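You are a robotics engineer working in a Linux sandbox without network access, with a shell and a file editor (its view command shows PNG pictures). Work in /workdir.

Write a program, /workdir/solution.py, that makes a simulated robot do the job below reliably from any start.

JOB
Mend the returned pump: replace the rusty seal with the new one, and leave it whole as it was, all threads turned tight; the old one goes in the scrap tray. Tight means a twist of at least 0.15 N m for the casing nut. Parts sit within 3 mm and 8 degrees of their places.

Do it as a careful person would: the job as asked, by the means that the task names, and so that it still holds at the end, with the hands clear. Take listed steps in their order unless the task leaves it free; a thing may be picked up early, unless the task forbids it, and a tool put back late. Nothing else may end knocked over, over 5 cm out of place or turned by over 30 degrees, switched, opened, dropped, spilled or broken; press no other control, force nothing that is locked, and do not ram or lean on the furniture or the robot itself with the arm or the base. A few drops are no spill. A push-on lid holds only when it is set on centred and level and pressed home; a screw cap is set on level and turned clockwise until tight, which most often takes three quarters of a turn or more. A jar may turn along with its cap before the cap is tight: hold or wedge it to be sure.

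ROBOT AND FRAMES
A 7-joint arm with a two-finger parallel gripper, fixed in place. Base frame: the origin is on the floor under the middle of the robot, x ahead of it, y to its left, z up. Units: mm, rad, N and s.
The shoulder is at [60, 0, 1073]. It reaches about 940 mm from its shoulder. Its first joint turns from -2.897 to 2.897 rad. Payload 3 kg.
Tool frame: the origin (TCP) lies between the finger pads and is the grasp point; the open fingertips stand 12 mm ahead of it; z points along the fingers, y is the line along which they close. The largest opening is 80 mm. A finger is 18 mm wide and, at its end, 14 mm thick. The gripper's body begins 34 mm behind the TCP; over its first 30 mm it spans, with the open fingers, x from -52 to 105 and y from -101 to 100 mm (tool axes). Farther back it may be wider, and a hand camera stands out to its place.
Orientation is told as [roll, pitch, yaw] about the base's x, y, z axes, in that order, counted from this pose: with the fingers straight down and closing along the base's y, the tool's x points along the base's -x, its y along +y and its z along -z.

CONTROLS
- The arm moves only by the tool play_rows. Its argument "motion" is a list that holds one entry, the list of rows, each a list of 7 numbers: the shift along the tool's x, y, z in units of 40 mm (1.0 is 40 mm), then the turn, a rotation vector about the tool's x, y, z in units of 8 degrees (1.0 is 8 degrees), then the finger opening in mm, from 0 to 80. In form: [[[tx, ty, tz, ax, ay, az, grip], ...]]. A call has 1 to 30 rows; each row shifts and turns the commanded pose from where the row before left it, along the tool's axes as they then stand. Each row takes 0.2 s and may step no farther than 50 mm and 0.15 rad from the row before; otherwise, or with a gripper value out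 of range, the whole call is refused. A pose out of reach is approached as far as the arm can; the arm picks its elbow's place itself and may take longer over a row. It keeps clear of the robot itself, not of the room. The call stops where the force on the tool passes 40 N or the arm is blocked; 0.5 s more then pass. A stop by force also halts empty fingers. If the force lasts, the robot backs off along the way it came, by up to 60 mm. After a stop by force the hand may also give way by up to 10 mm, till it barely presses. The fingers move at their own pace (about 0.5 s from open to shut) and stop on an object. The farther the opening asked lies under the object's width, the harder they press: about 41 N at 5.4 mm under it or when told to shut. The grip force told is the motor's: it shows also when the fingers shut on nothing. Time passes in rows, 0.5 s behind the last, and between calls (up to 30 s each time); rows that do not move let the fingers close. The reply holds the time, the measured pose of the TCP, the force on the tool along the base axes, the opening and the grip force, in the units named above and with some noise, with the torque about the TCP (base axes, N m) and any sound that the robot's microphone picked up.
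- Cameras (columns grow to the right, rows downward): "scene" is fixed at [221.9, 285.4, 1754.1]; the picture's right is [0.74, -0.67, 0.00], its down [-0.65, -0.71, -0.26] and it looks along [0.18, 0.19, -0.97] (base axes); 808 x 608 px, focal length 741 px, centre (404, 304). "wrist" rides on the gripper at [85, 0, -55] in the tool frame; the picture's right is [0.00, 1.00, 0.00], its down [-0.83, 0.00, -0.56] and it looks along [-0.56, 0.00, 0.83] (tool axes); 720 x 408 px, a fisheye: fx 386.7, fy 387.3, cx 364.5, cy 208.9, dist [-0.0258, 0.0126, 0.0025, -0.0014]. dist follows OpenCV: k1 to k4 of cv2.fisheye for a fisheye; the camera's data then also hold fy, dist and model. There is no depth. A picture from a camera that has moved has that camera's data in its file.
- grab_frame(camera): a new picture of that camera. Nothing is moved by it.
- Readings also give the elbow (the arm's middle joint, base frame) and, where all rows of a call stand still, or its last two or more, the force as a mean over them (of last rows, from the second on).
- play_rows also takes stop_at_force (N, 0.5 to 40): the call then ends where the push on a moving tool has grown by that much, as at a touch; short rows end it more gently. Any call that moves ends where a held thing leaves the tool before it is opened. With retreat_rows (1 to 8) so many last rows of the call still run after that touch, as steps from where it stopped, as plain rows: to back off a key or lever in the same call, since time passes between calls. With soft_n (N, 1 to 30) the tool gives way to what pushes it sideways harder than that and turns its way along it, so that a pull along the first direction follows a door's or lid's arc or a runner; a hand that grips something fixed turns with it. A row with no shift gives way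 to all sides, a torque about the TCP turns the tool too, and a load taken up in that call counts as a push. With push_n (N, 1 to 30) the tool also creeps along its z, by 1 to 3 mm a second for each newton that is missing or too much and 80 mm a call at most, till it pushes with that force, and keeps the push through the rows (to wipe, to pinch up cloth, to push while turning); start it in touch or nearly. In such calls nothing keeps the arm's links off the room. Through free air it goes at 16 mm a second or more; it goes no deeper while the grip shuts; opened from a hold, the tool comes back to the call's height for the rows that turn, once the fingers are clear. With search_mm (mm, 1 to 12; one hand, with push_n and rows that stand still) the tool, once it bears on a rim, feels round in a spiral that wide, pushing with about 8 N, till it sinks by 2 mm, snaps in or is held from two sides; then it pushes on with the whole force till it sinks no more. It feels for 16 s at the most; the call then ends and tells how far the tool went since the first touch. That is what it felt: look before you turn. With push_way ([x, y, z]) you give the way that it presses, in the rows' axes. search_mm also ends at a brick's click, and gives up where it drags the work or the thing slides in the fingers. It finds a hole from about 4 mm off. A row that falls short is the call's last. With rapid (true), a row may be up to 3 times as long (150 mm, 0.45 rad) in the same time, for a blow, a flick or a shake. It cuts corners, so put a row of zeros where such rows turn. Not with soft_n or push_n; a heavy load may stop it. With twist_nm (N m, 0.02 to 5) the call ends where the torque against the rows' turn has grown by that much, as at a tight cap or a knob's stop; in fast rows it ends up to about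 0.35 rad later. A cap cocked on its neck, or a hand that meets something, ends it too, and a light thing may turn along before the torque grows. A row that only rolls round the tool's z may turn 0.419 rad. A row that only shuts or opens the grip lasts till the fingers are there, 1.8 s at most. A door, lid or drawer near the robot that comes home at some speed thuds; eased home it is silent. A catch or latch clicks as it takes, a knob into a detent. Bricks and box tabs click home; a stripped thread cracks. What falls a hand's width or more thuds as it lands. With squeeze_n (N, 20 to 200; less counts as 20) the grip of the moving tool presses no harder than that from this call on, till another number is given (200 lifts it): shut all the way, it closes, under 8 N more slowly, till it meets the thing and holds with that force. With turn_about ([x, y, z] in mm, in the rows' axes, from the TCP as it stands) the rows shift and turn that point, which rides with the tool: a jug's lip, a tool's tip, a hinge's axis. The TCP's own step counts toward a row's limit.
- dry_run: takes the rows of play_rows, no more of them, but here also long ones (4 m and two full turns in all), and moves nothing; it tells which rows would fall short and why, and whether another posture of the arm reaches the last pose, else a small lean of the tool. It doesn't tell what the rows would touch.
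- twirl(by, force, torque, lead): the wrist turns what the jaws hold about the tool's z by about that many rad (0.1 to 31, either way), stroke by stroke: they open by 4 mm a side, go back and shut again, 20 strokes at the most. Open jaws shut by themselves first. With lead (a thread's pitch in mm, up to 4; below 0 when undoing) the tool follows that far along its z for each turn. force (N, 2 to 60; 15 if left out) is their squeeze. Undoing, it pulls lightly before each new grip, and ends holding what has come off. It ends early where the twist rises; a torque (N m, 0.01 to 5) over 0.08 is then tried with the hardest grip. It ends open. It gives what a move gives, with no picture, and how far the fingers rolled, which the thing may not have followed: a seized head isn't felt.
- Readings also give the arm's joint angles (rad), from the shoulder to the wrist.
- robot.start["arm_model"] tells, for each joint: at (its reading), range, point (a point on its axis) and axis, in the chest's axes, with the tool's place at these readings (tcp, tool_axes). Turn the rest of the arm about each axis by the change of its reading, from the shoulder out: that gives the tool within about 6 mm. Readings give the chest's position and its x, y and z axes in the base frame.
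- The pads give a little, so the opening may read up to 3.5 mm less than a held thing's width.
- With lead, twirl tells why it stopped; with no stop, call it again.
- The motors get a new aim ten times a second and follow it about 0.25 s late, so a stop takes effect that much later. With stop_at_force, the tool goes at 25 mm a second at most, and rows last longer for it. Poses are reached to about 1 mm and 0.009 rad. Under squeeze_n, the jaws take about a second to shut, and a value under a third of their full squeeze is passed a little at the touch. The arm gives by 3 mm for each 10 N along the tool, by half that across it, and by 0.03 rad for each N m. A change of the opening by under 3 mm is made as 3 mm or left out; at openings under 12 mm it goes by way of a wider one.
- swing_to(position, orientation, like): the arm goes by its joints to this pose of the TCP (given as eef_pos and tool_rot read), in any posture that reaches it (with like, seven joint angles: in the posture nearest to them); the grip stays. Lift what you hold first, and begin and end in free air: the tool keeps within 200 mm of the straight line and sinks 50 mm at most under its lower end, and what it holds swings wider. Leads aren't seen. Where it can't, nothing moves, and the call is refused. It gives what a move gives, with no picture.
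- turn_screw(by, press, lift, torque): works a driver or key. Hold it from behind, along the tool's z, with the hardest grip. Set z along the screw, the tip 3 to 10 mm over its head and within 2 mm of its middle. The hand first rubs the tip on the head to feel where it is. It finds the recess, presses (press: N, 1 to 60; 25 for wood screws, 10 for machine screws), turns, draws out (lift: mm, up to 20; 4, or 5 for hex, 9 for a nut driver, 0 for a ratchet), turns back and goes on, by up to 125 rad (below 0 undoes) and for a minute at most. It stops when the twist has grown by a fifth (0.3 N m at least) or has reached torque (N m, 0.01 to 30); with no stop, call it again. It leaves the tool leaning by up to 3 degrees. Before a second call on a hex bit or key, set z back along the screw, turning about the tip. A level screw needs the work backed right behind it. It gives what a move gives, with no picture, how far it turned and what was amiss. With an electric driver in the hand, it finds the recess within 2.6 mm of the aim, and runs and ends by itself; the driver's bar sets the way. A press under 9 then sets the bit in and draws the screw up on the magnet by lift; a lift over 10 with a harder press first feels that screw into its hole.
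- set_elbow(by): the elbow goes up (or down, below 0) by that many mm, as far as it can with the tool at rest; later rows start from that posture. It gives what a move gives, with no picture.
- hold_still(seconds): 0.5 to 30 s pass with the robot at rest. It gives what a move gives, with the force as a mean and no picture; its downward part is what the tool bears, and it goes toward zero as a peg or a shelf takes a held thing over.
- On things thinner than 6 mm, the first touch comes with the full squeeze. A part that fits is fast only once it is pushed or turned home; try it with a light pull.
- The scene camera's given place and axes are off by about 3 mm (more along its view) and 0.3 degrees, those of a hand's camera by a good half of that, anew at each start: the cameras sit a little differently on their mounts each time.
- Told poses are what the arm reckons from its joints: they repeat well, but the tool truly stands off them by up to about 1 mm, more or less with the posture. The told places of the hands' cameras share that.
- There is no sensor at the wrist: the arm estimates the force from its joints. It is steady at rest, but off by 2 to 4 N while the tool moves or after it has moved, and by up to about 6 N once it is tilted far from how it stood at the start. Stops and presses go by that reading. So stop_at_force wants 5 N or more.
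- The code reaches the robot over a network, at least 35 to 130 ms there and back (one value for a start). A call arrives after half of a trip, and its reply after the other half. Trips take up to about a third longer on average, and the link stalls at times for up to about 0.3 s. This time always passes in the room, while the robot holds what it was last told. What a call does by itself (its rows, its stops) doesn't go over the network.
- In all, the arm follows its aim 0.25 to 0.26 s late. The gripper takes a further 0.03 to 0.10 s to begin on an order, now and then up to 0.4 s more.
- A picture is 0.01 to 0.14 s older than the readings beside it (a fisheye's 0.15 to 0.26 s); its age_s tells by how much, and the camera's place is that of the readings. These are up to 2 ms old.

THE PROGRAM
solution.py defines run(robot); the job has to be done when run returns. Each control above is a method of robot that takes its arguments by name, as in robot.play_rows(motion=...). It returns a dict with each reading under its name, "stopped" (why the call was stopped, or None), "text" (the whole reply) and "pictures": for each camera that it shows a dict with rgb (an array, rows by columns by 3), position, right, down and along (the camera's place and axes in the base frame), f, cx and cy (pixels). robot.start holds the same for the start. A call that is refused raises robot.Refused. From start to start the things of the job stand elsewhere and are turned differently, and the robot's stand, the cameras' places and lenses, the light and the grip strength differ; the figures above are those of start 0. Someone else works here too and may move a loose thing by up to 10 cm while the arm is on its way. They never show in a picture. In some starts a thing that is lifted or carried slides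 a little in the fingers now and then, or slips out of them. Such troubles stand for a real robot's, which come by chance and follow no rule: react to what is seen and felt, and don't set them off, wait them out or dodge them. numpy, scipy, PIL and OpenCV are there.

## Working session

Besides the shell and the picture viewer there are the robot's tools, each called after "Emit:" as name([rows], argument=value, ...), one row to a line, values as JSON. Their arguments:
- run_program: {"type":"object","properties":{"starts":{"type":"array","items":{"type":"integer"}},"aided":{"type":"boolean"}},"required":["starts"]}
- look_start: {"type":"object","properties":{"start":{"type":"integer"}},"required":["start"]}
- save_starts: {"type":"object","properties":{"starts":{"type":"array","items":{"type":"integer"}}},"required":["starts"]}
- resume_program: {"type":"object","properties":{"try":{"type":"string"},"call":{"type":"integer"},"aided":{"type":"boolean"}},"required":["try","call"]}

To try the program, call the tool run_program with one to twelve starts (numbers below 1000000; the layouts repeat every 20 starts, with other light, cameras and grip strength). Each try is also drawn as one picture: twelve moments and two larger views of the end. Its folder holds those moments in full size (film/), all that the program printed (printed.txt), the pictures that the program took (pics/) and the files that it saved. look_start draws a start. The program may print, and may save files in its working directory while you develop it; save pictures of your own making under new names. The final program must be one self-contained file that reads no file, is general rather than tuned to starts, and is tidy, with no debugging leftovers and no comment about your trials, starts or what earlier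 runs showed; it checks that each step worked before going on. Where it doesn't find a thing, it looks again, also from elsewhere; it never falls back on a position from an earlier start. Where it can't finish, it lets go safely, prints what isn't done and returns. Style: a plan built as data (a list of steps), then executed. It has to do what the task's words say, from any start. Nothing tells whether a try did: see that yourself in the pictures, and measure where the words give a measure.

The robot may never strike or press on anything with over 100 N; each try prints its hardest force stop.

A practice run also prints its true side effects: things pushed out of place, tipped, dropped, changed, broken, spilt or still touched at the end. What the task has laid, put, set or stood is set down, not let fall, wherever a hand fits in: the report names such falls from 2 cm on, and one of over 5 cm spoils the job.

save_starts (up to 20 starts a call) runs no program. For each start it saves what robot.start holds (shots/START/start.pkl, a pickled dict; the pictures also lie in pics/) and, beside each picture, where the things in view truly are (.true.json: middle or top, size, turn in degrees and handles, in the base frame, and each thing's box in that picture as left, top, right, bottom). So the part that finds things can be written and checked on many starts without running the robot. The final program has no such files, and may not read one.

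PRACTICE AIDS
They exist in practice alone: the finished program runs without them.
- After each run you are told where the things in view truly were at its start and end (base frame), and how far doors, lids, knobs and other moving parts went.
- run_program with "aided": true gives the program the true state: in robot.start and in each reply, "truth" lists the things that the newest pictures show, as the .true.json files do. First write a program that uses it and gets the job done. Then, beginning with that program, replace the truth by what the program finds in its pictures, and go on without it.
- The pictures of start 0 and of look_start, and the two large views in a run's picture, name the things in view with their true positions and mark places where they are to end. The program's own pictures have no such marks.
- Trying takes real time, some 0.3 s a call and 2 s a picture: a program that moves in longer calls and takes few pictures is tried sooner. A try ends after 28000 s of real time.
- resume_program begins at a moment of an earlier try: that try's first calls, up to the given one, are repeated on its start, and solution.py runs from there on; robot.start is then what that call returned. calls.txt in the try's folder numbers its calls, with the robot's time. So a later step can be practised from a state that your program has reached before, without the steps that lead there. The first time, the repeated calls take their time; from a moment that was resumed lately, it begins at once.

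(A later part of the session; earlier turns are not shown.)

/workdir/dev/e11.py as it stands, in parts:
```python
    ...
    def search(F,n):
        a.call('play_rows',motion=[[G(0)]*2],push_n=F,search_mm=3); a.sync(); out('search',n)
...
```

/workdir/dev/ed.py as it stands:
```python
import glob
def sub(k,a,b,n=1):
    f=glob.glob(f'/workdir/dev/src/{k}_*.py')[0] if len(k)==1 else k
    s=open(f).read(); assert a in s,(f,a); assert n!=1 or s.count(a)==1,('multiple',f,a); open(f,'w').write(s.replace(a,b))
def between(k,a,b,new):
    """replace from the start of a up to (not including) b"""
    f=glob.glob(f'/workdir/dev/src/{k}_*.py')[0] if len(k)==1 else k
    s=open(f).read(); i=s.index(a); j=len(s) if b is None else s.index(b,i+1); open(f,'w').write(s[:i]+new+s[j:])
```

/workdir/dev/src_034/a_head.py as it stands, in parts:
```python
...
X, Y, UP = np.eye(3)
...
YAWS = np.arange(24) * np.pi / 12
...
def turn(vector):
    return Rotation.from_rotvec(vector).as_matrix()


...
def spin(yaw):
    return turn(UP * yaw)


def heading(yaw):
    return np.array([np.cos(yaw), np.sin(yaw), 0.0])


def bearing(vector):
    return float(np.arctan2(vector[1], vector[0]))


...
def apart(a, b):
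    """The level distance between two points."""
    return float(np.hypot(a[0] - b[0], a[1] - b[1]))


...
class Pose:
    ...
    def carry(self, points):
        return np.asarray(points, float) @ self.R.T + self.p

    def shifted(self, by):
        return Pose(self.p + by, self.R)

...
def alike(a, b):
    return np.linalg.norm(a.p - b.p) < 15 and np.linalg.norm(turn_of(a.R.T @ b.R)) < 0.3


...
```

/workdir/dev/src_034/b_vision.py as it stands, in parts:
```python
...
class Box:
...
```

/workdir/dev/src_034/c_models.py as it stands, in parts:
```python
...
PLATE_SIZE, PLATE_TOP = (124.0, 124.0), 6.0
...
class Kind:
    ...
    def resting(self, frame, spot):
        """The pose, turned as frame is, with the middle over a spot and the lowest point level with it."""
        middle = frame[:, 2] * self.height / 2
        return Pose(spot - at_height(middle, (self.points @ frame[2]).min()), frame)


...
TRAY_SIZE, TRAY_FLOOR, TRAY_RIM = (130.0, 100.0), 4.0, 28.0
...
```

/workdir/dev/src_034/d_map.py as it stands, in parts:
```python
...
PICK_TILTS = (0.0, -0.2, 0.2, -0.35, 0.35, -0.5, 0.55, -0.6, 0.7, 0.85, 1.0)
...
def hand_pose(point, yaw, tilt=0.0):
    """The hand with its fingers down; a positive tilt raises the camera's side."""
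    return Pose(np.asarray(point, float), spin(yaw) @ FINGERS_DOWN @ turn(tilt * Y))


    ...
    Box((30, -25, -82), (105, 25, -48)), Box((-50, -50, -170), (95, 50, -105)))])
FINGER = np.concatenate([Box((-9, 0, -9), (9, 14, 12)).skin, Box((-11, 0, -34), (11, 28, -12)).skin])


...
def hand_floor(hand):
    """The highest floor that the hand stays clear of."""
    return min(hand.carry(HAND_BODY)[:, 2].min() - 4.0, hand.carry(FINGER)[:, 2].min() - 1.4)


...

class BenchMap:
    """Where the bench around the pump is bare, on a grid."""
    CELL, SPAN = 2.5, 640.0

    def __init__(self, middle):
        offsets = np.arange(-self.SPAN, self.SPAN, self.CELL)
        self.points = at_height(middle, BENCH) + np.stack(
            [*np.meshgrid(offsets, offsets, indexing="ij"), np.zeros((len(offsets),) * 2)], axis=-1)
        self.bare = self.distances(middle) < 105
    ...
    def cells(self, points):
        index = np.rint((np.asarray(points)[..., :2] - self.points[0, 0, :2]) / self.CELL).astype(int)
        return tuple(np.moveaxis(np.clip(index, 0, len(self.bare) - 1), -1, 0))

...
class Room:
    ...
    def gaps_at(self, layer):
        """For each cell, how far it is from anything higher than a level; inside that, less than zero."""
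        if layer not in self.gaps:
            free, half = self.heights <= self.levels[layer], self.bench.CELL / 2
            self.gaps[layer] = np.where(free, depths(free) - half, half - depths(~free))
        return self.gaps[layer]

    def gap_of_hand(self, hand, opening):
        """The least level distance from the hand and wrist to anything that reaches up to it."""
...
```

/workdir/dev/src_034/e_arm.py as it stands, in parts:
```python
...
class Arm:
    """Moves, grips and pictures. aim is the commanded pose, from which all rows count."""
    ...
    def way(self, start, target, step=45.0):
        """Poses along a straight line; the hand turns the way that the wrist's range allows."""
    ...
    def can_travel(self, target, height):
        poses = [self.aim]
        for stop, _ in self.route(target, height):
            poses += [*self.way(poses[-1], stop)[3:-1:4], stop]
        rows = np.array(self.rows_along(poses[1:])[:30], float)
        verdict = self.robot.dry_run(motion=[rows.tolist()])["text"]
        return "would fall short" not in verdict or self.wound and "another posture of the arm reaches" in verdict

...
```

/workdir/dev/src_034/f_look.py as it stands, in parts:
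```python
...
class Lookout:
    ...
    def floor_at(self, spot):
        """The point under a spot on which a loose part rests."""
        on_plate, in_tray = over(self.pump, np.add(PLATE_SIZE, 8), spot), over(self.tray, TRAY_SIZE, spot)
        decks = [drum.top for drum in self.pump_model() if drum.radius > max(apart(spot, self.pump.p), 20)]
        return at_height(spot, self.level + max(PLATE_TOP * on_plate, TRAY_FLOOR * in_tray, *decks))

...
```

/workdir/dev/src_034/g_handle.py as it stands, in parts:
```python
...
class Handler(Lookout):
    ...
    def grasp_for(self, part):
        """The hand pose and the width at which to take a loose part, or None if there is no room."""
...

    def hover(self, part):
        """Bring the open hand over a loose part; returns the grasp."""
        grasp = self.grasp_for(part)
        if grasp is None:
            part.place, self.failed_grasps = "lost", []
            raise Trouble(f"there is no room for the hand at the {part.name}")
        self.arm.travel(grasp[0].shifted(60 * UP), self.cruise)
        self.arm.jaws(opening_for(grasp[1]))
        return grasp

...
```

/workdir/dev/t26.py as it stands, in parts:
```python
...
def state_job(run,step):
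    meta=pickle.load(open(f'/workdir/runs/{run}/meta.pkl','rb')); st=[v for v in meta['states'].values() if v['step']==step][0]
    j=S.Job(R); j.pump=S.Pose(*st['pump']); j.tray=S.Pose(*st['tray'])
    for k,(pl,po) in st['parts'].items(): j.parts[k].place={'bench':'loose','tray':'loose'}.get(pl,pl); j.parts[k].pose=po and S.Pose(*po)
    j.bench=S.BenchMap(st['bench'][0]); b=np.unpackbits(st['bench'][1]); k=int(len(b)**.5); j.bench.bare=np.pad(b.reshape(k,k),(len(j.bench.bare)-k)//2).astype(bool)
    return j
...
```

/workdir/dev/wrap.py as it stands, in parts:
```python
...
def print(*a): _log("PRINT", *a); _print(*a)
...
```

```bash
cd /workdir/dev; grep -B3 "<measure_held" ../runs/036_start96/log.txt | grep "FIT\|<measure" | sed 's/ returned pump.*//' | cut -c1-220 | tail -32; grep -n -B4 -A4 "passed\|40 N\|limit" ../runs/036_start81/log.txt | cut -c1-260 | head -30
```

```text
  FIT measure_held pics[269] p[453.12,396.97,906.82] d[0.15,-0.05,0.14] yaw0.37 tilt0.2 met0.74 
 <measure_held new seal hand [0.48,-0.4,13.48] tilt0.2 | new seal:[453,397,914]/y-123/t0
  FIT measure_held pics[310] p[453.83,397.83,907.07] d[-0.03,1.82,-1.13] yaw45.57 tilt1.0 met0.33 
  FIT measure_held pics[310] p[453.97,397.45,907.22] d[-0.04,0.11,0.02] yaw45.58 tilt0.3 met0.34 
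 <measure_held impeller hand [-0.32,-0.13,13.58] tilt0.1 | vaned impeller:[453,398,913]/y-42/t0
  FIT measure_held pics[349] p[452.43,398.16,908.34] d[0.35,0.0,0.15] yaw46.04 tilt4.4 met0.86 
  FIT measure_held pics[349] p[452.29,398.2,907.83] d[0.25,-0.06,0.15] yaw46.08 tilt0.3 met0.51 
 <measure_held clip hand [0.09,0.55,12.82] tilt0.4 | impeller clip:[453,397,915]/y-44/t1
  FIT measure_held pics[389] p[453.11,398.2,906.77] d[0.39,-0.11,0.22] yaw-14.87 tilt2.7 met0.87 
  FIT measure_held pics[389] p[453.15,398.01,906.65] d[0.13,-0.15,0.12] yaw-14.90 tilt0.3 met0.73 
 <measure_held clip hand [-0.93,-0.15,13.54] tilt0.0 | impeller clip:[453,397,913]/y-43/t0
  FIT measure_held pics[434] p[453.49,397.25,877.09] d[0.25,-0.19,0.19] yaw45.84 tilt0.3 met0.56 
  FIT measure_held pics[434] p[453.44,397.2,877.04] d[0.02,0.28,0.14] yaw45.83 tilt0.2 met0.56 
 <measure_held cover hand [0.63,-0.12,60.65] tilt0.2 | casing cover:[461,405,910]/y-44/t0
  FIT measure_held pics[503] p[485.6,431.47,915.53] d[-0.8,0.04,-0.31] yaw117.43 tilt0.9 met0.60 
  FIT measure_held pics[503] p[486.12,431.98,915.93] d[-0.12,0.02,0.09] yaw117.43 tilt0.1 met0.58 
 <measure_held nut 1 hand [0.19,-0.31,13.67] tilt0.4 | casing nut:[486,432,923]/y-68/t0 casing nut:[312,456,747]/y-86/t0 casing nut:[513,256,747]/y103/t0
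  FIT measure_held pics[548] p[406.95,409.43,914.82] d[0.29,-0.19,0.15] yaw-91.97 tilt0.6 met0.59 
  FIT measure_held pics[548] p[407.44,409.84,915.19] d[-0.11,0.08,0.02] yaw-91.98 tilt0.1 met0.63 
 <measure_held nut 2 hand [-0.17,0.22,14.11] tilt0.5 | casing nut:[487,431,883]/y-133/t0 casing nut:[407,410,923]/y32/t0 casing nut:[513,256,747]/y103/t0
  FIT measure_held pics[590] p[461.8,349.4,910.02] d[0.06,0.08,0.29] yaw105.13 tilt1.3 met0.59 
  FIT measure_held pics[590] p[464.31,350.7,915.19] d[0.05,0.07,-0.04] yaw105.12 tilt0.2 met0.01 
 <measure_held nut 3 hand [0.02,0.14,13.87] tilt0.3 | casing nut:[488,429,883]/y-135/t0 casing nut:[407,411,883]/y29/t0 casing nut:[463,351,919]/y-136/t1
  FIT measure_held pics[631] p[462.24,349.64,911.64] d[-1.5,-0.06,-0.56] yaw120.34 tilt0.6 met0.61 
  FIT measure_held pics[631] p[465.42,350.8,915.19] d[0.22,-0.24,-0.02] yaw120.34 tilt0.2 met0.07 
 <measure_held nut 3 hand [-0.45,0.53,13.69] tilt0.3 | casing nut:[488,429,883]/y-135/t0 casing nut:[407,411,883]/y29/t0 casing nut:[463,350,920]/y-76/t0
  FIT measure_held pics[672] p[461.62,349.87,911.88] d[-0.7,0.04,-0.03] yaw119.86 tilt0.8 met0.57 
  FIT measure_held pics[672] p[464.15,352.16,914.39] d[0.02,0.64,-0.54] yaw119.86 tilt0.2 met0.28 
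 <measure_held nut 3 hand [-0.23,0.13,14.58] tilt0.3 | casing nut:[488,429,883]/y-135/t0 casing nut:[407,411,883]/y29/t0 casing nut:[463,351,920]/y-16/t1
  FIT measure_held pics[713] p[462.58,349.09,914.98] d[-0.45,-0.59,-0.23] yaw120.34 tilt0.8 met0.62 
  FIT measure_held pics[713] p[463.51,349.89,915.69] d[-0.05,0.05,-0.02] yaw120.34 tilt0.3 met0.62 
 <measure_held nut 3 hand [0.46,-0.04,13.81] tilt0.1 | casing nut:[488,429,883]/y-135/t0 casing nut:[407,411,883]/y29/t0 casing nut:[464,350,923]/y45/t0
284-  #284 rows1  t519.2 p[381.7,395.4,893.5] a[0.2,-0.3,0.7] r[-0.004,0.0,1.843] F[1.0,-1.2,-0.5] m-0.12 w13.2/0.1 q[-0.23,1.09,-0.56] e1350  
285-  #285 rows3 {'stop_at_force': 10} t520.8 p[380.4,395.4,866.5] a[-0.9,-0.4,0.6] r[-0.004,0.0,1.843] F[1.5,-0.7,0.7] m0.0 w13.2/0.1 q[-0.15,1.0,-0.5] e1338  
286-  #286 rows8 {'stop_at_force': 30.0} t523.0 p[381.0,395.8,860.2] a[-0.1,0.1,4.2] r[-0.004,0.0,1.843] F[0.1,-4.0,11.4] m0.02 w13.2/0.5 q[-0.13,0.97,-0.49] e1334  
287-  #287 rows3  t524.3 p[381.3,395.9,859.5] a[0.2,0.2,7.8] r[-0.004,0.002,1.843] F[-1.1,-6.3,19.6] m0.02 w13.2/0.3 q[-0.12,0.97,-0.48] e1334  
288:  #288 rows3  t525.5 p[381.0,395.9,857.4] a[-0.1,0.2,9.0] r[-0.002,0.0,1.843] F[2.4,-0.2,-0.7] m-0.05 w13.2/0.0 q[-0.12,0.96,-0.48] e1333 STOP stopped in row 3: the force on the tool passed its limit at 40 N (the readings are from after the stop); the comm
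289-  #289 rows1  t526.3 p[381.1,395.9,857.3] a[0.1,0.0,1.4] r[-0.004,0.0,1.843] F[1.7,-1.3,5.5] m-0.05 w13.3/0.4 q[-0.12,0.96,-0.48] e1333  
290-  #290 rows1  t527.1 p[381.2,396.0,857.3] a[0.2,0.1,2.8] r[-0.002,0.0,1.843] F[1.2,-2.2,7.9] m-0.06 w13.4/0.7 q[-0.12,0.96,-0.48] e1333  
291-  #291 rows1  t527.9 p[381.2,396.0,857.3] a[0.2,0.1,4.2] r[-0.002,0.0,1.843] F[0.6,-2.8,10.9] m-0.07 w13.4/1.1 q[-0.12,0.96,-0.48] e1333  
292-  #292 rows1  t528.6 p[381.2,396.0,857.3] a[0.2,0.1,5.5] r[-0.002,0.0,1.843] F[-0.6,-4.4,16.9] m-0.05 w13.4/0.9 q[-0.12,0.96,-0.48] e1333  
```

```bash
cd /workdir/dev && grep -h "twirl" ../runs/03[56]*/log.txt | sed 's/.*STOP//' | cut -c1-200 | sed 's/[0-9.]\+/N/g' | sort | uniq -c; grep -h -B3 -A4 "twirl" ../runs/036_start99/log.txt | cut -c1-420 | head -10; python3 - <<'EOF'
import glob,re,collections
D=collections.defaultdict(list)
for f in sorted(glob.glob('/workdir/runs/03[456]*/log.txt')):
    L=open(f).read().split('\n')
    for i,l in enumerate(L):
        if l.startswith(' <measure_held'):
            a,b=(float(re.search(r'met([\d.]+)',x).group(1)) for x in L[i-2:i])
            D[l.split()[1]].append((round(b/a,2),b,f.split('/')[-2][-2:]))
for k,v in D.items(): print(k,sorted(v)[:10], 'minmet',min(x[1] for x in v))
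EOF
```

```text
     60  the twist at the wrist rose to the torque asked for ['fingers rolled: N', 'stopped: the twist at the wrist rose to the torque asked for']
  #462 rows27  t764.6 p[452.5,465.9,891.1] a[0.6,0.4,-0.1] r[-0.002,0.002,-1.86] F[-0.2,-0.3,-0.7] m0.01 w34.0/0.1 q[-0.05,1.01,-3.07] e1282  
  #463 rows27  t771.0 p[452.2,465.8,890.6] a[0.3,0.3,0.1] r[0.002,0.001,-1.86] F[-0.3,0.7,-0.6] m-0.02 w34.4/0.0 q[-0.05,1.01,-3.06] e1282  
  #464 rows27  t777.4 p[452.5,466.2,890.7] a[0.6,0.7,0.3] r[-0.001,0.0,-1.859] F[0.0,-0.4,-1.1] m0.04 w33.6/0.0 q[-0.06,1.02,-3.06] e1280  
  #465 twirl {'by': 4.0, 'lead': 1.0, 'force': 30, 'torque': 0.18} t788.6 p[452.4,466.5,891.2] a[0.5,1.0,0.8] r[-0.002,0.003,-2.058] F[1.3,-0.3,-1.1] m0.02 w33.6/0.1 q[-0.03,0.99,-2.88] e1285 STOP the twist at the wrist rose to the torque asked for ['fingers rolled: 0.035', 'stopped: the twist at the wrist rose to the torque asked for']
  #466 rows2  t789.6 p[452.0,466.3,939.5] a[-0.4,-0.2,-0.5] r[-0.002,0.003,-2.059] F[0.1,-0.6,-2.1] m0.06 w33.6/0.0 q[-0.09,1.07,-2.92] e1305  
  #467 rows2  t790.7 p[417.7,431.4,939.1] a[-0.2,-0.0,-0.9] r[0.002,-0.001,-2.309] F[-0.9,0.4,-0.2] m0.08 w33.6/0.1 q[-0.21,1.14,-2.7] e1338  
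  FIT fitted_pump pics[469] p[417.83,431.85,740.45] d[-0.08,0.43,0.0] yaw44.92 tilt0.0 met0.47 
  FIT height_on_pump pics[469] p[451.7,465.75,876.95] d[-0.12,0.01,-0.3] yaw44.92 tilt0.0 met0.77 
--
  #503 rows27  t869.1 p[373.2,445.5,892.0] a[0.7,-0.2,0.8] r[0.0,-0.002,-1.751] F[0.0,-0.1,-0.8] m0.07 w33.6/0.1 q[-0.15,1.13,-3.06] e1314  
new [(0.94, 0.74, '81'), (0.95, 0.77, '70'), (0.96, 0.73, '88'), (0.96, 0.73, '99'), (0.97, 0.75, '71'), (0.97, 0.75, '98'), (0.99, 0.72, '86'), (0.99, 0.73, '92'), (0.99, 0.74, '63'), (0.99, 0.74, '80')] minmet 0.72
impeller [(0.59, 0.17, '70'), (0.76, 0.19, '70'), (0.92, 0.34, '63'), (0.97, 0.31, '87'), (0.97, 0.35, '98'), (0.97, 0.36, '89'), (1.0, 0.31, '94'), (1.0, 0.32, '80'), (1.0, 0.33, '93'), (1.0, 0.35, '83')] minmet 0.17
clip [(0.59, 0.51, '96'), (0.76, 0.52, '82'), (0.76, 0.58, '86'), (0.76, 0.63, '87'), (0.84, 0.58, '81'), (0.84, 0.73, '96'), (0.87, 0.67, '92'), (0.88, 0.57, '61'), (0.88, 0.66, '95'), (0.9, 0.73, '88')] minmet 0.51
cover [(0.96, 0.53, '94'), (0.98, 0.51, '86'), (0.98, 0.53, '81'), (0.98, 0.53, '98'), (0.98, 0.54, '91'), (0.98, 0.56, '80'), (0.98, 0.56, '90'), (1.0, 0.49, '88'), (1.0, 0.52, '99'), (1.0, 0.53, '71')] minmet 0.49
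nut [(0.02, 0.01, '96'), (0.11, 0.07, '96'), (0.49, 0.28, '96'), (0.54, 0.31, '82'), (0.86, 0.51, '88'), (0.86, 0.55, '97'), (0.88, 0.57, '82'), (0.9, 0.54, '71'), (0.9, 0.54, '86'), (0.9, 0.54, '98')] minmet 0.01
```

```bash
cd /workdir/dev && grep -l "crack" ../runs/*/log.txt; cat t21.py | head -30; cat > p11.py <<'EOF'
from ed import *
sub('d','''FINGER = np.concatenate([Box((-9, 0, -9), (9, 14, 12)).skin, Box((-11, 0, -34), (11, 28, -12)).skin])
''','''FINGER_END = Box((-9, 0, -9), (9, 14, 12)).skin
FINGER = np.concatenate([FINGER_END, Box((-11, 0, -34), (11, 28, -12)).skin])
''')
sub('d','''class BenchMap:''','''def hands_behind(points, way):
    """Poses and openings of the hand with a fingertip just behind a part's points, ready to push it along a way."""
    low, across = points[:, 2].min(), np.cross(UP, way)
    for tilt, higher, quarter, side in product(PICK_TILTS, (0.0, PLATE_TOP), (1, 3, 0, 2), (0, 1, -1)):
        hand = hand_pose(np.zeros(3), bearing(way) + quarter * np.pi / 2, tilt)
        tip = hand.carry((FINGER_END + 40 * Y) * (1, side, 1) if side else FINGER_END * (1, 2, 1) - 14 * Y)
        shift = (((points @ way).min() - (tip @ way).max() - 2.0) * way
                 + (points.mean(axis=0) - tip.mean(axis=0)) @ across * across + (low + higher - hand_floor(hand)) * UP)
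        if tip[:, 2].min() + shift[2] < points[:, 2].mean() + 3.0:
            yield hand.shifted(shift), 80.0 * abs(side)


class BenchMap:''')
sub('g','''    def hover(self, part):''','''    def shove_for(self, part):
        """The hand's pose and opening and the shift with which a fingertip pushes a part to where there is more room."""
        room, points = self.room(without=part), part.pose.carry(part.kind.points)
        low, high = (room.gaps_at(np.searchsorted(room.levels, z)) for z in (PLATE_TOP + 1, TRAY_RIM))

        def clearance(shift):
            cell = self.bench.cells(part.middle + shift)
            return min(low[cell] - part.kind.radius, 20.0) + min(high[cell] - part.kind.radius, 50.0)

        shifts = [length * heading(angle) for length, angle in product((15.0, 30.0, 50.0), YAWS)]
        for shift in sorted(shifts, key=clearance, reverse=True):
            gaps = low[self.bench.cells(part.middle + np.linspace(0, 1, 8)[:, None] * shift)]
            if clearance(shift) > clearance(0.0) + 5 and gaps.min() > min(gaps[0], part.kind.radius) - 3:
                for hand, opening in hands_behind(points, heading(bearing(shift))):
                    if (all(room.gap_of_hand(hand.shifted(share * shift), opening) > 0 for share in (0, 1, 0.5))
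                            and not any(alike(hand, other) for other in self.failed_grasps)
                            and self.arm.can_travel(hand, self.cruise)):
                        return hand, opening, shift
        return None

    def hover(self, part):''')
EOF
python3 p11.py; cat > t29.py <<'EOF'
"""offline Monte Carlo: no grasp -> shove?"""
from t26 import *
import time
S.Arm.can_travel=lambda *a:True
rng=np.random.default_rng(int(sys.argv[1])); D=collections.defaultdict(list)
for run in sys.argv[2].split(','):
    for step in (('take_off','nut 1'),('take_off','nut 3'),('take_off','cover'),('take_off','clip'),('take_off','impeller'),('scrap','rusty seal')):
        j=state_job(run,step); p=j.parts[step[1]]; kind=p.kind; p.place='lost'; room=j.room(); j.room=lambda without=None:room
        for r in (62,70,80,95):
            for it in range(1):
                for tries in range(20):
                    tilt,roll=kind.rests[rng.integers(len(kind.rests))] if kind is not S.IMPELLER else (np.pi*rng.integers(2),0)
                    a=rng.uniform(0,6.28); spot=j.floor_at(j.pump.carry((r+kind.radius*(0.7 if kind is S.COVER else 1)-11)*S.heading(a))); p.place='lost'
                    pose=kind.resting(S.spin(rng.uniform(0,6.28))@S.turn(tilt*S.Y)@S.spin(roll),spot)
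                    pts=pose.carry(kind.core)
                    if (room.heights[j.bench.cells(pts)]<=spot[2]-j.level+1.5).mean()>0.85: break
                else: continue
                p.place,p.pose='loose',pose; out=''; t0=time.time(); txt=''
                for k in range(4):
                    if j.grasp_for(p): out+='G'; break
                    s=j.shove_for(p)
                    if s is None: out+='X'; break
                    out+='s'; p.pose=p.pose.shifted(s[2]); p.pose=kind.resting(p.pose.R,j.floor_at(p.middle)); txt+=f' [L{np.linalg.norm(s[2]):.0f} w{s[1]:.0f} lean{np.pi-s[0].tilt:.2f}]'
                D[step[1][:3],r].append(out)
                if out!='G': print(run,step[1],r,f'a{np.degrees(a):.0f} tilt{np.degrees(tilt):.0f} far{S.apart(pose.p,S.SHOULDER):.0f}',out,txt,f'{time.time()-t0:.0f}s',flush=True)
for k,v in sorted(D.items()): print(k,*v)
EOF
(timeout 560 python3 t29.py 1 035_start80,035_start82,036_start90,036_start91 > a1.txt &  timeout 560 python3 t29.py 2 035_start86,035_start88,036_start94,036_start97 > a2.txt; wait); cat a1.txt a2.txt
```

```text
from t19 import *
def limiting(room,hand,opening):
    middles,radii=S.wrist_discs(hand); points=np.concatenate([middles,hand.carry(S.hand_points(opening))]); radii=np.pad(radii,(0,len(points)-len(radii)))
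    layers=np.maximum(np.searchsorted(room.levels,points[:,2]-room.floor-1.0)-1,0); r,c=room.bench.cells(points)
    g=np.array([room.gaps_at(l)[a,b] for l,a,b in zip(layers,r,c)])-radii
    k=np.argmin(g); return ('wrist' if k<len(middles) else 'hand',np.round(points[k]).tolist(),np.round(hand.inverse().carry(points[k])).tolist())
def options(j,name,n=8):
    p=j.parts[name]; room=j.room(without=p); kind=p.kind; fy=p.pose.yaw if kind is S.COVER else j.stud_yaw(np.pi)
    for opts in (S.grasps,S.cramped_grasps):
        best={}
        for cost,hand,width in opts(kind,p.pose,fy):
            if not S.within_reach(hand): continue
            g=room.gap_of_hand(hand,S.opening_for(width)); lean=round(np.pi-hand.tilt,2)*(1 if hand.R[2,0]>0 else -1)
            if lean not in best or g>best[lean][0]: best[lean]=(round(float(g),1),round(cost,1),round(S.hand_yaw(hand),2),limiting(room,hand,S.opening_for(width)))
        print(opts.__name__); [print('  ',k,*v) for k,v in best.items()]
if __name__=='__main__':
    j=full_job('030_start27',265); options(j,'new seal')
    room=j.room(without=j.parts['new seal'])
    cv2.imwrite('o.png',cv2.resize(np.clip(room.heights*4,0,255).astype(np.uint8)[::-1,::-1],None,fx=2,fy=2,interpolation=0))
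035_start80 nut 1 62 a342 tilt90 far615 X  10s
035_start80 nut 3 62 a284 tilt180 far574 sG  [L50 w80 lean0.85] 7s
035_start80 clip 70 a14 tilt180 far633 X  11s
035_start82 nut 1 62 a259 tilt0 far605 X  3s
035_start82 nut 3 62 a298 tilt0 far645 X  5s
035_start82 nut 3 70 a88 tilt0 far610 X  10s
035_start82 nut 3 80 a76 tilt90 far629 sG  [L30 w80 lean0.60] 2s
035_start82 clip 62 a227 tilt90 far576 X  7s
035_start82 clip 80 a358 tilt90 far683 X  10s
035_start82 clip 95 a26 tilt0 far690 sG  [L15 w80 lean0.85] 5s
035_start82 rusty seal 62 a279 tilt0 far627 X  3s
035_start82 rusty seal 80 a248 tilt90 far597 X  5s
036_start90 nut 1 62 a48 tilt0 far699 X  9s
036_start90 nut 3 62 a68 tilt180 far681 X  10s
036_start90 nut 3 70 a83 tilt180 far665 sG  [L30 w80 lean0.50] 6s
036_start90 nut 3 80 a351 tilt90 far746 X  8s
036_start90 cover 62 a137 tilt154 far590 sG  [L50 w0 lean0.60] 1s
036_start90 cover 70 a6 tilt154 far767 sG  [L50 w80 lean0.00] 5s
036_start90 cover 80 a350 tilt139 far758 sssX  [L30 w80 lean0.20] [L30 w80 lean0.20] [L30 w80 lean0.20] 4s
036_start90 clip 62 a326 tilt180 far712 X  7s
036_start90 clip 70 a359 tilt180 far727 X  8s
036_start90 impeller 70 a134 tilt0 far597 sG  [L50 w80 lean0.50] 1s
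036_start90 impeller 80 a46 tilt0 far724 sG  [L30 w0 lean0.55] 2s
036_start90 rusty seal 62 a218 tilt90 far614 X  6s
036_start90 rusty seal 95 a346 tilt90 far761 X  5s
036_start91 nut 1 70 a12 tilt180 far531 sX  [L15 w80 lean0.55] 21s
036_start91 nut 3 62 a99 tilt180 far462 X  10s
036_start91 clip 62 a267 tilt0 far455 X  6s
036_start91 clip 70 a247 tilt90 far426 X  11s
036_start91 clip 80 a7 tilt0 far539 ssG  [L15 w80 lean0.55] [L15 w80 lean0.55] 13s
036_start91 impeller 62 a318 tilt0 far517 sG  [L50 w80 lean0.55] 4s
036_start91 impeller 70 a8 tilt0 far548 sssG  [L50 w80 lean0.55] [L30 w80 lean0.55] [L15 w80 lean0.00] 5s
036_start91 rusty seal 62 a139 tilt90 far416 X  7s
('cli', 62) G X X X
('cli', 70) X G X X
('cli', 80) G X G ssG
('cli', 95) G sG G G
('cov', 62) G G sG G
('cov', 70) G G sG G
('cov', 80) G G sssX G
('cov', 95) G G G G
('imp', 62) G G G sG
('imp', 70) G G sG sssG
('imp', 80) G G sG G
('imp', 95) G G G G
('nut', 62) X sG X X X X G X
('nut', 70) G G G X G sG sX G
('nut', 80) G G G sG G X G G
('nut', 95) G G G G G G G G
('rus', 62) G X X X
('rus', 70) G G G G
('rus', 80) G X G G
('rus', 95) G G X G
035_start86 nut 1 62 a107 tilt180 far472 X  12s
035_start86 cover 80 a169 tilt154 far388 sG  [L50 w80 lean0.35] 1s
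035_start86 clip 62 a318 tilt180 far541 X  11s
035_start86 impeller 62 a221 tilt0 far441 ssG  [L50 w0 lean0.60] [L50 w80 lean0.20] 4s
035_start88 nut 1 62 a36 tilt180 far608 X  9s
035_start88 nut 3 62 a347 tilt0 far621 X  11s
035_start88 cover 70 a160 tilt139 far458 sG  [L50 w80 lean0.85] 2s
035_start88 clip 62 a103 tilt90 far543 X  10s
035_start88 clip 70 a21 tilt90 far616 X  10s
035_start88 impeller 70 a351 tilt180 far646 sG  [L15 w80 lean0.55] 6s
035_start88 rusty seal 95 a16 tilt90 far650 sG  [L30 w80 lean0.35] 3s
036_start94 nut 1 62 a257 tilt90 far587 X  10s
036_start94 nut 1 70 a1 tilt90 far685 X  9s
036_start94 nut 3 62 a42 tilt0 far669 X  8s
036_start94 cover 95 a350 tilt154 far723 ssX  [L30 w80 lean0.00] [L15 w80 lean0.20] 7s
036_start94 impeller 62 a97 tilt180 far623 ssX  [L30 w80 lean0.55] [L30 w80 lean0.85] 16s
036_start94 impeller 80 a15 tilt0 far711 X  2s
036_start97 nut 1 62 a264 tilt180 far554 X  10s
036_start97 nut 3 62 a347 tilt90 far613 X  10s
036_start97 cover 62 a177 tilt154 far456 sG  [L50 w0 lean0.50] 4s
036_start97 cover 70 a189 tilt154 far465 sG  [L50 w80 lean0.35] 1s
036_start97 clip 62 a222 tilt0 far515 X  5s
036_start97 clip 70 a92 tilt180 far559 sG  [L15 w80 lean0.70] 9s
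036_start97 impeller 62 a96 tilt180 far554 sG  [L50 w80 lean0.55] 2s
036_start97 impeller 70 a21 tilt0 far639 sX  [L50 w80 lean0.55] 5s
036_start97 impeller 80 a65 tilt0 far604 sX  [L30 w80 lean0.85] 1s
('cli', 62) X X G X
('cli', 70) G X G sG
('cli', 80) G G G G
('cli', 95) G G G G
('cov', 62) G G G sG
('cov', 70) G sG G sG
('cov', 80) sG G G G
('cov', 95) G G ssX G
('imp', 62) ssG G ssX sG
('imp', 70) G sG G sX
('imp', 80) G G X sX
('imp', 95) G G G G
('nut', 62) X G X X X X X X
('nut', 70) G G G G X G G G
('nut', 80) G G G G G G G G
('nut', 95) G G G G G G G G
('rus', 62) G G G G
('rus', 70) G G G G
('rus', 80) G G G G
('rus', 95) G sG G G
```

```bash
cd /workdir/dev && python3 - <<'EOF'
from ed import *
between('d','def hands_behind','class BenchMap','''def hands_behind(points, way, floor):
    """Poses and openings of the hand with a fingertip just behind a part's points, ready to push it along a way."""
    across = np.cross(UP, way)
    for aside, tilt, quarter, side in product((0.0, -6.5, 6.5), PICK_TILTS, (1, 3, 0, 2), (0, 1, -1)):
        hand = hand_pose(np.zeros(3), bearing(way) + quarter * np.pi / 2, tilt)
        tip = hand.carry((FINGER_END + 40 * Y) * (1, side, 1) if side else FINGER_END * (1, 2, 1) - 14 * Y)
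        shift = (((points @ way).min() - (tip @ way).max() - 2.0) * way + (floor - hand_floor(hand)) * UP
                 + ((points.mean(axis=0) - tip[tip[:, 2] < tip[:, 2].min() + 6].mean(axis=0)) @ across + aside) * across)
        lowest = tip[:, 2].min() + shift[2]
        for height in {lowest, max(lowest, floor + PLATE_TOP + 1.4)}:
            if height < points[:, 2].mean() + 3.0:
                yield hand.shifted(shift + (height - lowest) * UP), 80.0 * abs(side)


''')
EOF
sed -i 's/for r in (62,70,80,95)/for r in (62,70,80)/' t29.py
(timeout 570 python3 t29.py 1 035_start80,035_start82,036_start90,036_start91 > a1.txt &  timeout 570 python3 t29.py 2 035_start86,035_start88,036_start94,036_start97 > a2.txt; wait); cat a1.txt a2.txt | grep -v "^("
```

```text
Traceback (most recent call last):
  File "/workdir/dev/t29.py", line 21, in <module>
    s=j.shove_for(p)
  File "sol", line 1301, in shove_for
TypeError: hands_behind() missing 1 required positional argument: 'floor'
Traceback (most recent call last):
  File "/workdir/dev/t29.py", line 21, in <module>
    s=j.shove_for(p)
  File "sol", line 1301, in shove_for
TypeError: hands_behind() missing 1 required positional argument: 'floor'
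```

```bash
cd /workdir/dev && python3 - <<'EOF'
from ed import *
sub('g','hands_behind(points, heading(bearing(shift)))','hands_behind(points, heading(bearing(shift)), self.level)')
EOF
(timeout 570 python3 t29.py 1 035_start80,035_start82,036_start90,036_start91 > a1.txt &  timeout 570 python3 t29.py 2 035_start86,035_start88,036_start94,036_start97 > a2.txt; wait); cat a1.txt a2.txt | grep -v "^("
```

```text
035_start80 nut 1 62 a342 tilt90 far615 ssG  [L15 w80 lean0.55] [L50 w80 lean0.60] 39s
035_start80 nut 3 62 a284 tilt180 far574 sG  [L50 w80 lean0.60] 14s
035_start80 impeller 62 a14 tilt180 far644 sG  [L50 w80 lean0.50] 5s
035_start82 nut 1 62 a283 tilt0 far631 X  7s
035_start82 nut 1 80 a315 tilt0 far672 X  17s
035_start82 nut 3 62 a259 tilt0 far606 X  9s
035_start82 nut 3 70 a77 tilt180 far623 sG  [L50 w80 lean0.60] 3s
035_start82 clip 62 a297 tilt0 far643 X  13s
035_start82 clip 70 a135 tilt0 far559 sG  [L50 w0 lean0.60] 9s
035_start82 impeller 62 a2 tilt180 far687 sG  [L30 w80 lean0.55] 15s
035_start82 impeller 70 a137 tilt0 far543 sG  [L50 w80 lean0.55] 2s
035_start82 rusty seal 62 a227 tilt90 far574 X  15s
035_start82 rusty seal 70 a358 tilt0 far680 X  19s
036_start90 nut 1 62 a275 tilt0 far671 ssX  [L50 w80 lean0.60] [L50 w80 lean0.35] 42s
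036_start90 nut 1 70 a135 tilt180 far607 sG  [L50 w0 lean0.60] 15s
036_start90 nut 3 62 a302 tilt0 far698 sssG  [L30 w80 lean0.60] [L50 w80 lean0.35] [L50 w80 lean0.00] 34s
036_start90 cover 70 a208 tilt154 far568 sG  [L50 w0 lean0.60] 2s
036_start90 clip 62 a215 tilt180 far615 X  18s
036_start90 clip 70 a248 tilt180 far643 sG  [L50 w80 lean0.55] 7s
036_start90 impeller 70 a106 tilt0 far633 ssX  [L50 w0 lean0.50] [L50 w0 lean0.70] 1s
036_start90 rusty seal 62 a145 tilt0 far606 X  15s
036_start91 nut 1 62 a83 tilt180 far479 ssG  [L50 w0 lean1.00] [L50 w80 lean0.55] 27s
036_start91 nut 1 70 a351 tilt90 far535 ssG  [L15 w0 lean0.60] [L50 w80 lean0.55] 35s
036_start91 nut 3 62 a142 tilt90 far417 X  18s
036_start91 nut 3 70 a129 tilt180 far426 sG  [L50 w80 lean0.60] 6s
036_start91 cover 70 a350 tilt139 far544 ssX  [L50 w80 lean0.35] [L15 w80 lean0.00] 3s
036_start91 clip 62 a326 tilt180 far508 sG  [L50 w80 lean0.70] 19s
036_start91 impeller 62 a274 tilt180 far465 sG  [L50 w0 lean0.50] 5s
036_start91 impeller 70 a134 tilt0 far413 sG  [L50 w80 lean0.55] 1s
036_start91 impeller 80 a46 tilt0 far538 sG  [L30 w0 lean0.70] 2s
036_start91 rusty seal 62 a140 tilt0 far419 X  19s
035_start86 nut 1 62 a107 tilt180 far472 ssG  [L15 w80 lean0.55] [L50 w0 lean1.00] 41s
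035_start86 nut 3 62 a99 tilt180 far481 sG  [L50 w0 lean1.00] 13s
035_start86 cover 62 a348 tilt90 far593 ssX  [L50 w80 lean0.50] [L30 w80 lean0.20] 4s
035_start86 cover 70 a141 tilt154 far407 sG  [L50 w0 lean0.50] 1s
035_start86 clip 70 a39 tilt180 far543 X  24s
035_start86 impeller 62 a306 tilt0 far547 sG  [L50 w80 lean0.55] 2s
035_start86 impeller 70 a186 tilt0 far407 sG  [L50 w80 lean0.35] 5s
035_start86 rusty seal 62 a221 tilt0 far450 X  19s
035_start88 nut 1 62 a36 tilt90 far602 X  22s
035_start88 nut 3 62 a41 tilt0 far605 sX  [L15 w80 lean0.85] 37s
035_start88 nut 3 70 a36 tilt180 far614 sG  [L50 w80 lean0.55] 3s
035_start88 cover 62 a207 tilt139 far505 sG  [L50 w0 lean0.60] 2s
035_start88 cover 70 a347 tilt90 far634 sX  [L30 w80 lean0.55] 1s
035_start88 cover 80 a248 tilt139 far559 sX  [L15 w80 lean0.20] 1s
035_start88 clip 62 a107 tilt0 far540 sX  [L15 w80 lean0.70] 46s
035_start88 clip 70 a40 tilt0 far610 X  23s
035_start88 impeller 80 a103 tilt0 far537 sG  [L30 w0 lean0.50] 1s
035_start88 rusty seal 62 a21 tilt0 far617 ssG  [L15 w80 lean0.55] [L15 w80 lean0.55] 36s
036_start94 nut 1 62 a286 tilt180 far625 sG  [L50 w80 lean0.50] 11s
036_start94 nut 1 70 a351 tilt180 far682 ssX  [L30 w80 lean0.60] [L15 w80 lean0.00] 29s
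036_start94 nut 3 62 a139 tilt0 far578 X  20s
036_start94 cover 62 a257 tilt154 far572 sG  [L50 w0 lean0.60] 2s
036_start94 cover 80 a1 tilt139 far723 ssG  [L15 w0 lean0.00] [L15 w80 lean0.20] 11s
036_start94 clip 62 a42 tilt0 far667 X  24s
036_start94 clip 70 a130 tilt180 far585 sG  [L50 w80 lean0.60] 7s
036_start94 impeller 62 a225 tilt0 far553 sG  [L50 w0 lean0.60] 6s
036_start94 impeller 70 a87 tilt0 far640 sG  [L50 w80 lean0.55] 4s
036_start94 rusty seal 70 a350 tilt90 far678 ssG  [L30 w80 lean0.60] [L15 w80 lean0.00] 18s
036_start97 nut 1 62 a317 tilt0 far605 X  27s
036_start97 nut 3 62 a15 tilt0 far618 X  26s
036_start97 nut 3 70 a88 tilt0 far565 sG  [L50 w80 lean0.55] 3s
036_start97 clip 80 a347 tilt90 far630 sG  [L15 w80 lean0.55] 22s
036_start97 impeller 62 a215 tilt0 far495 sG  [L50 w0 lean0.60] 9s
```

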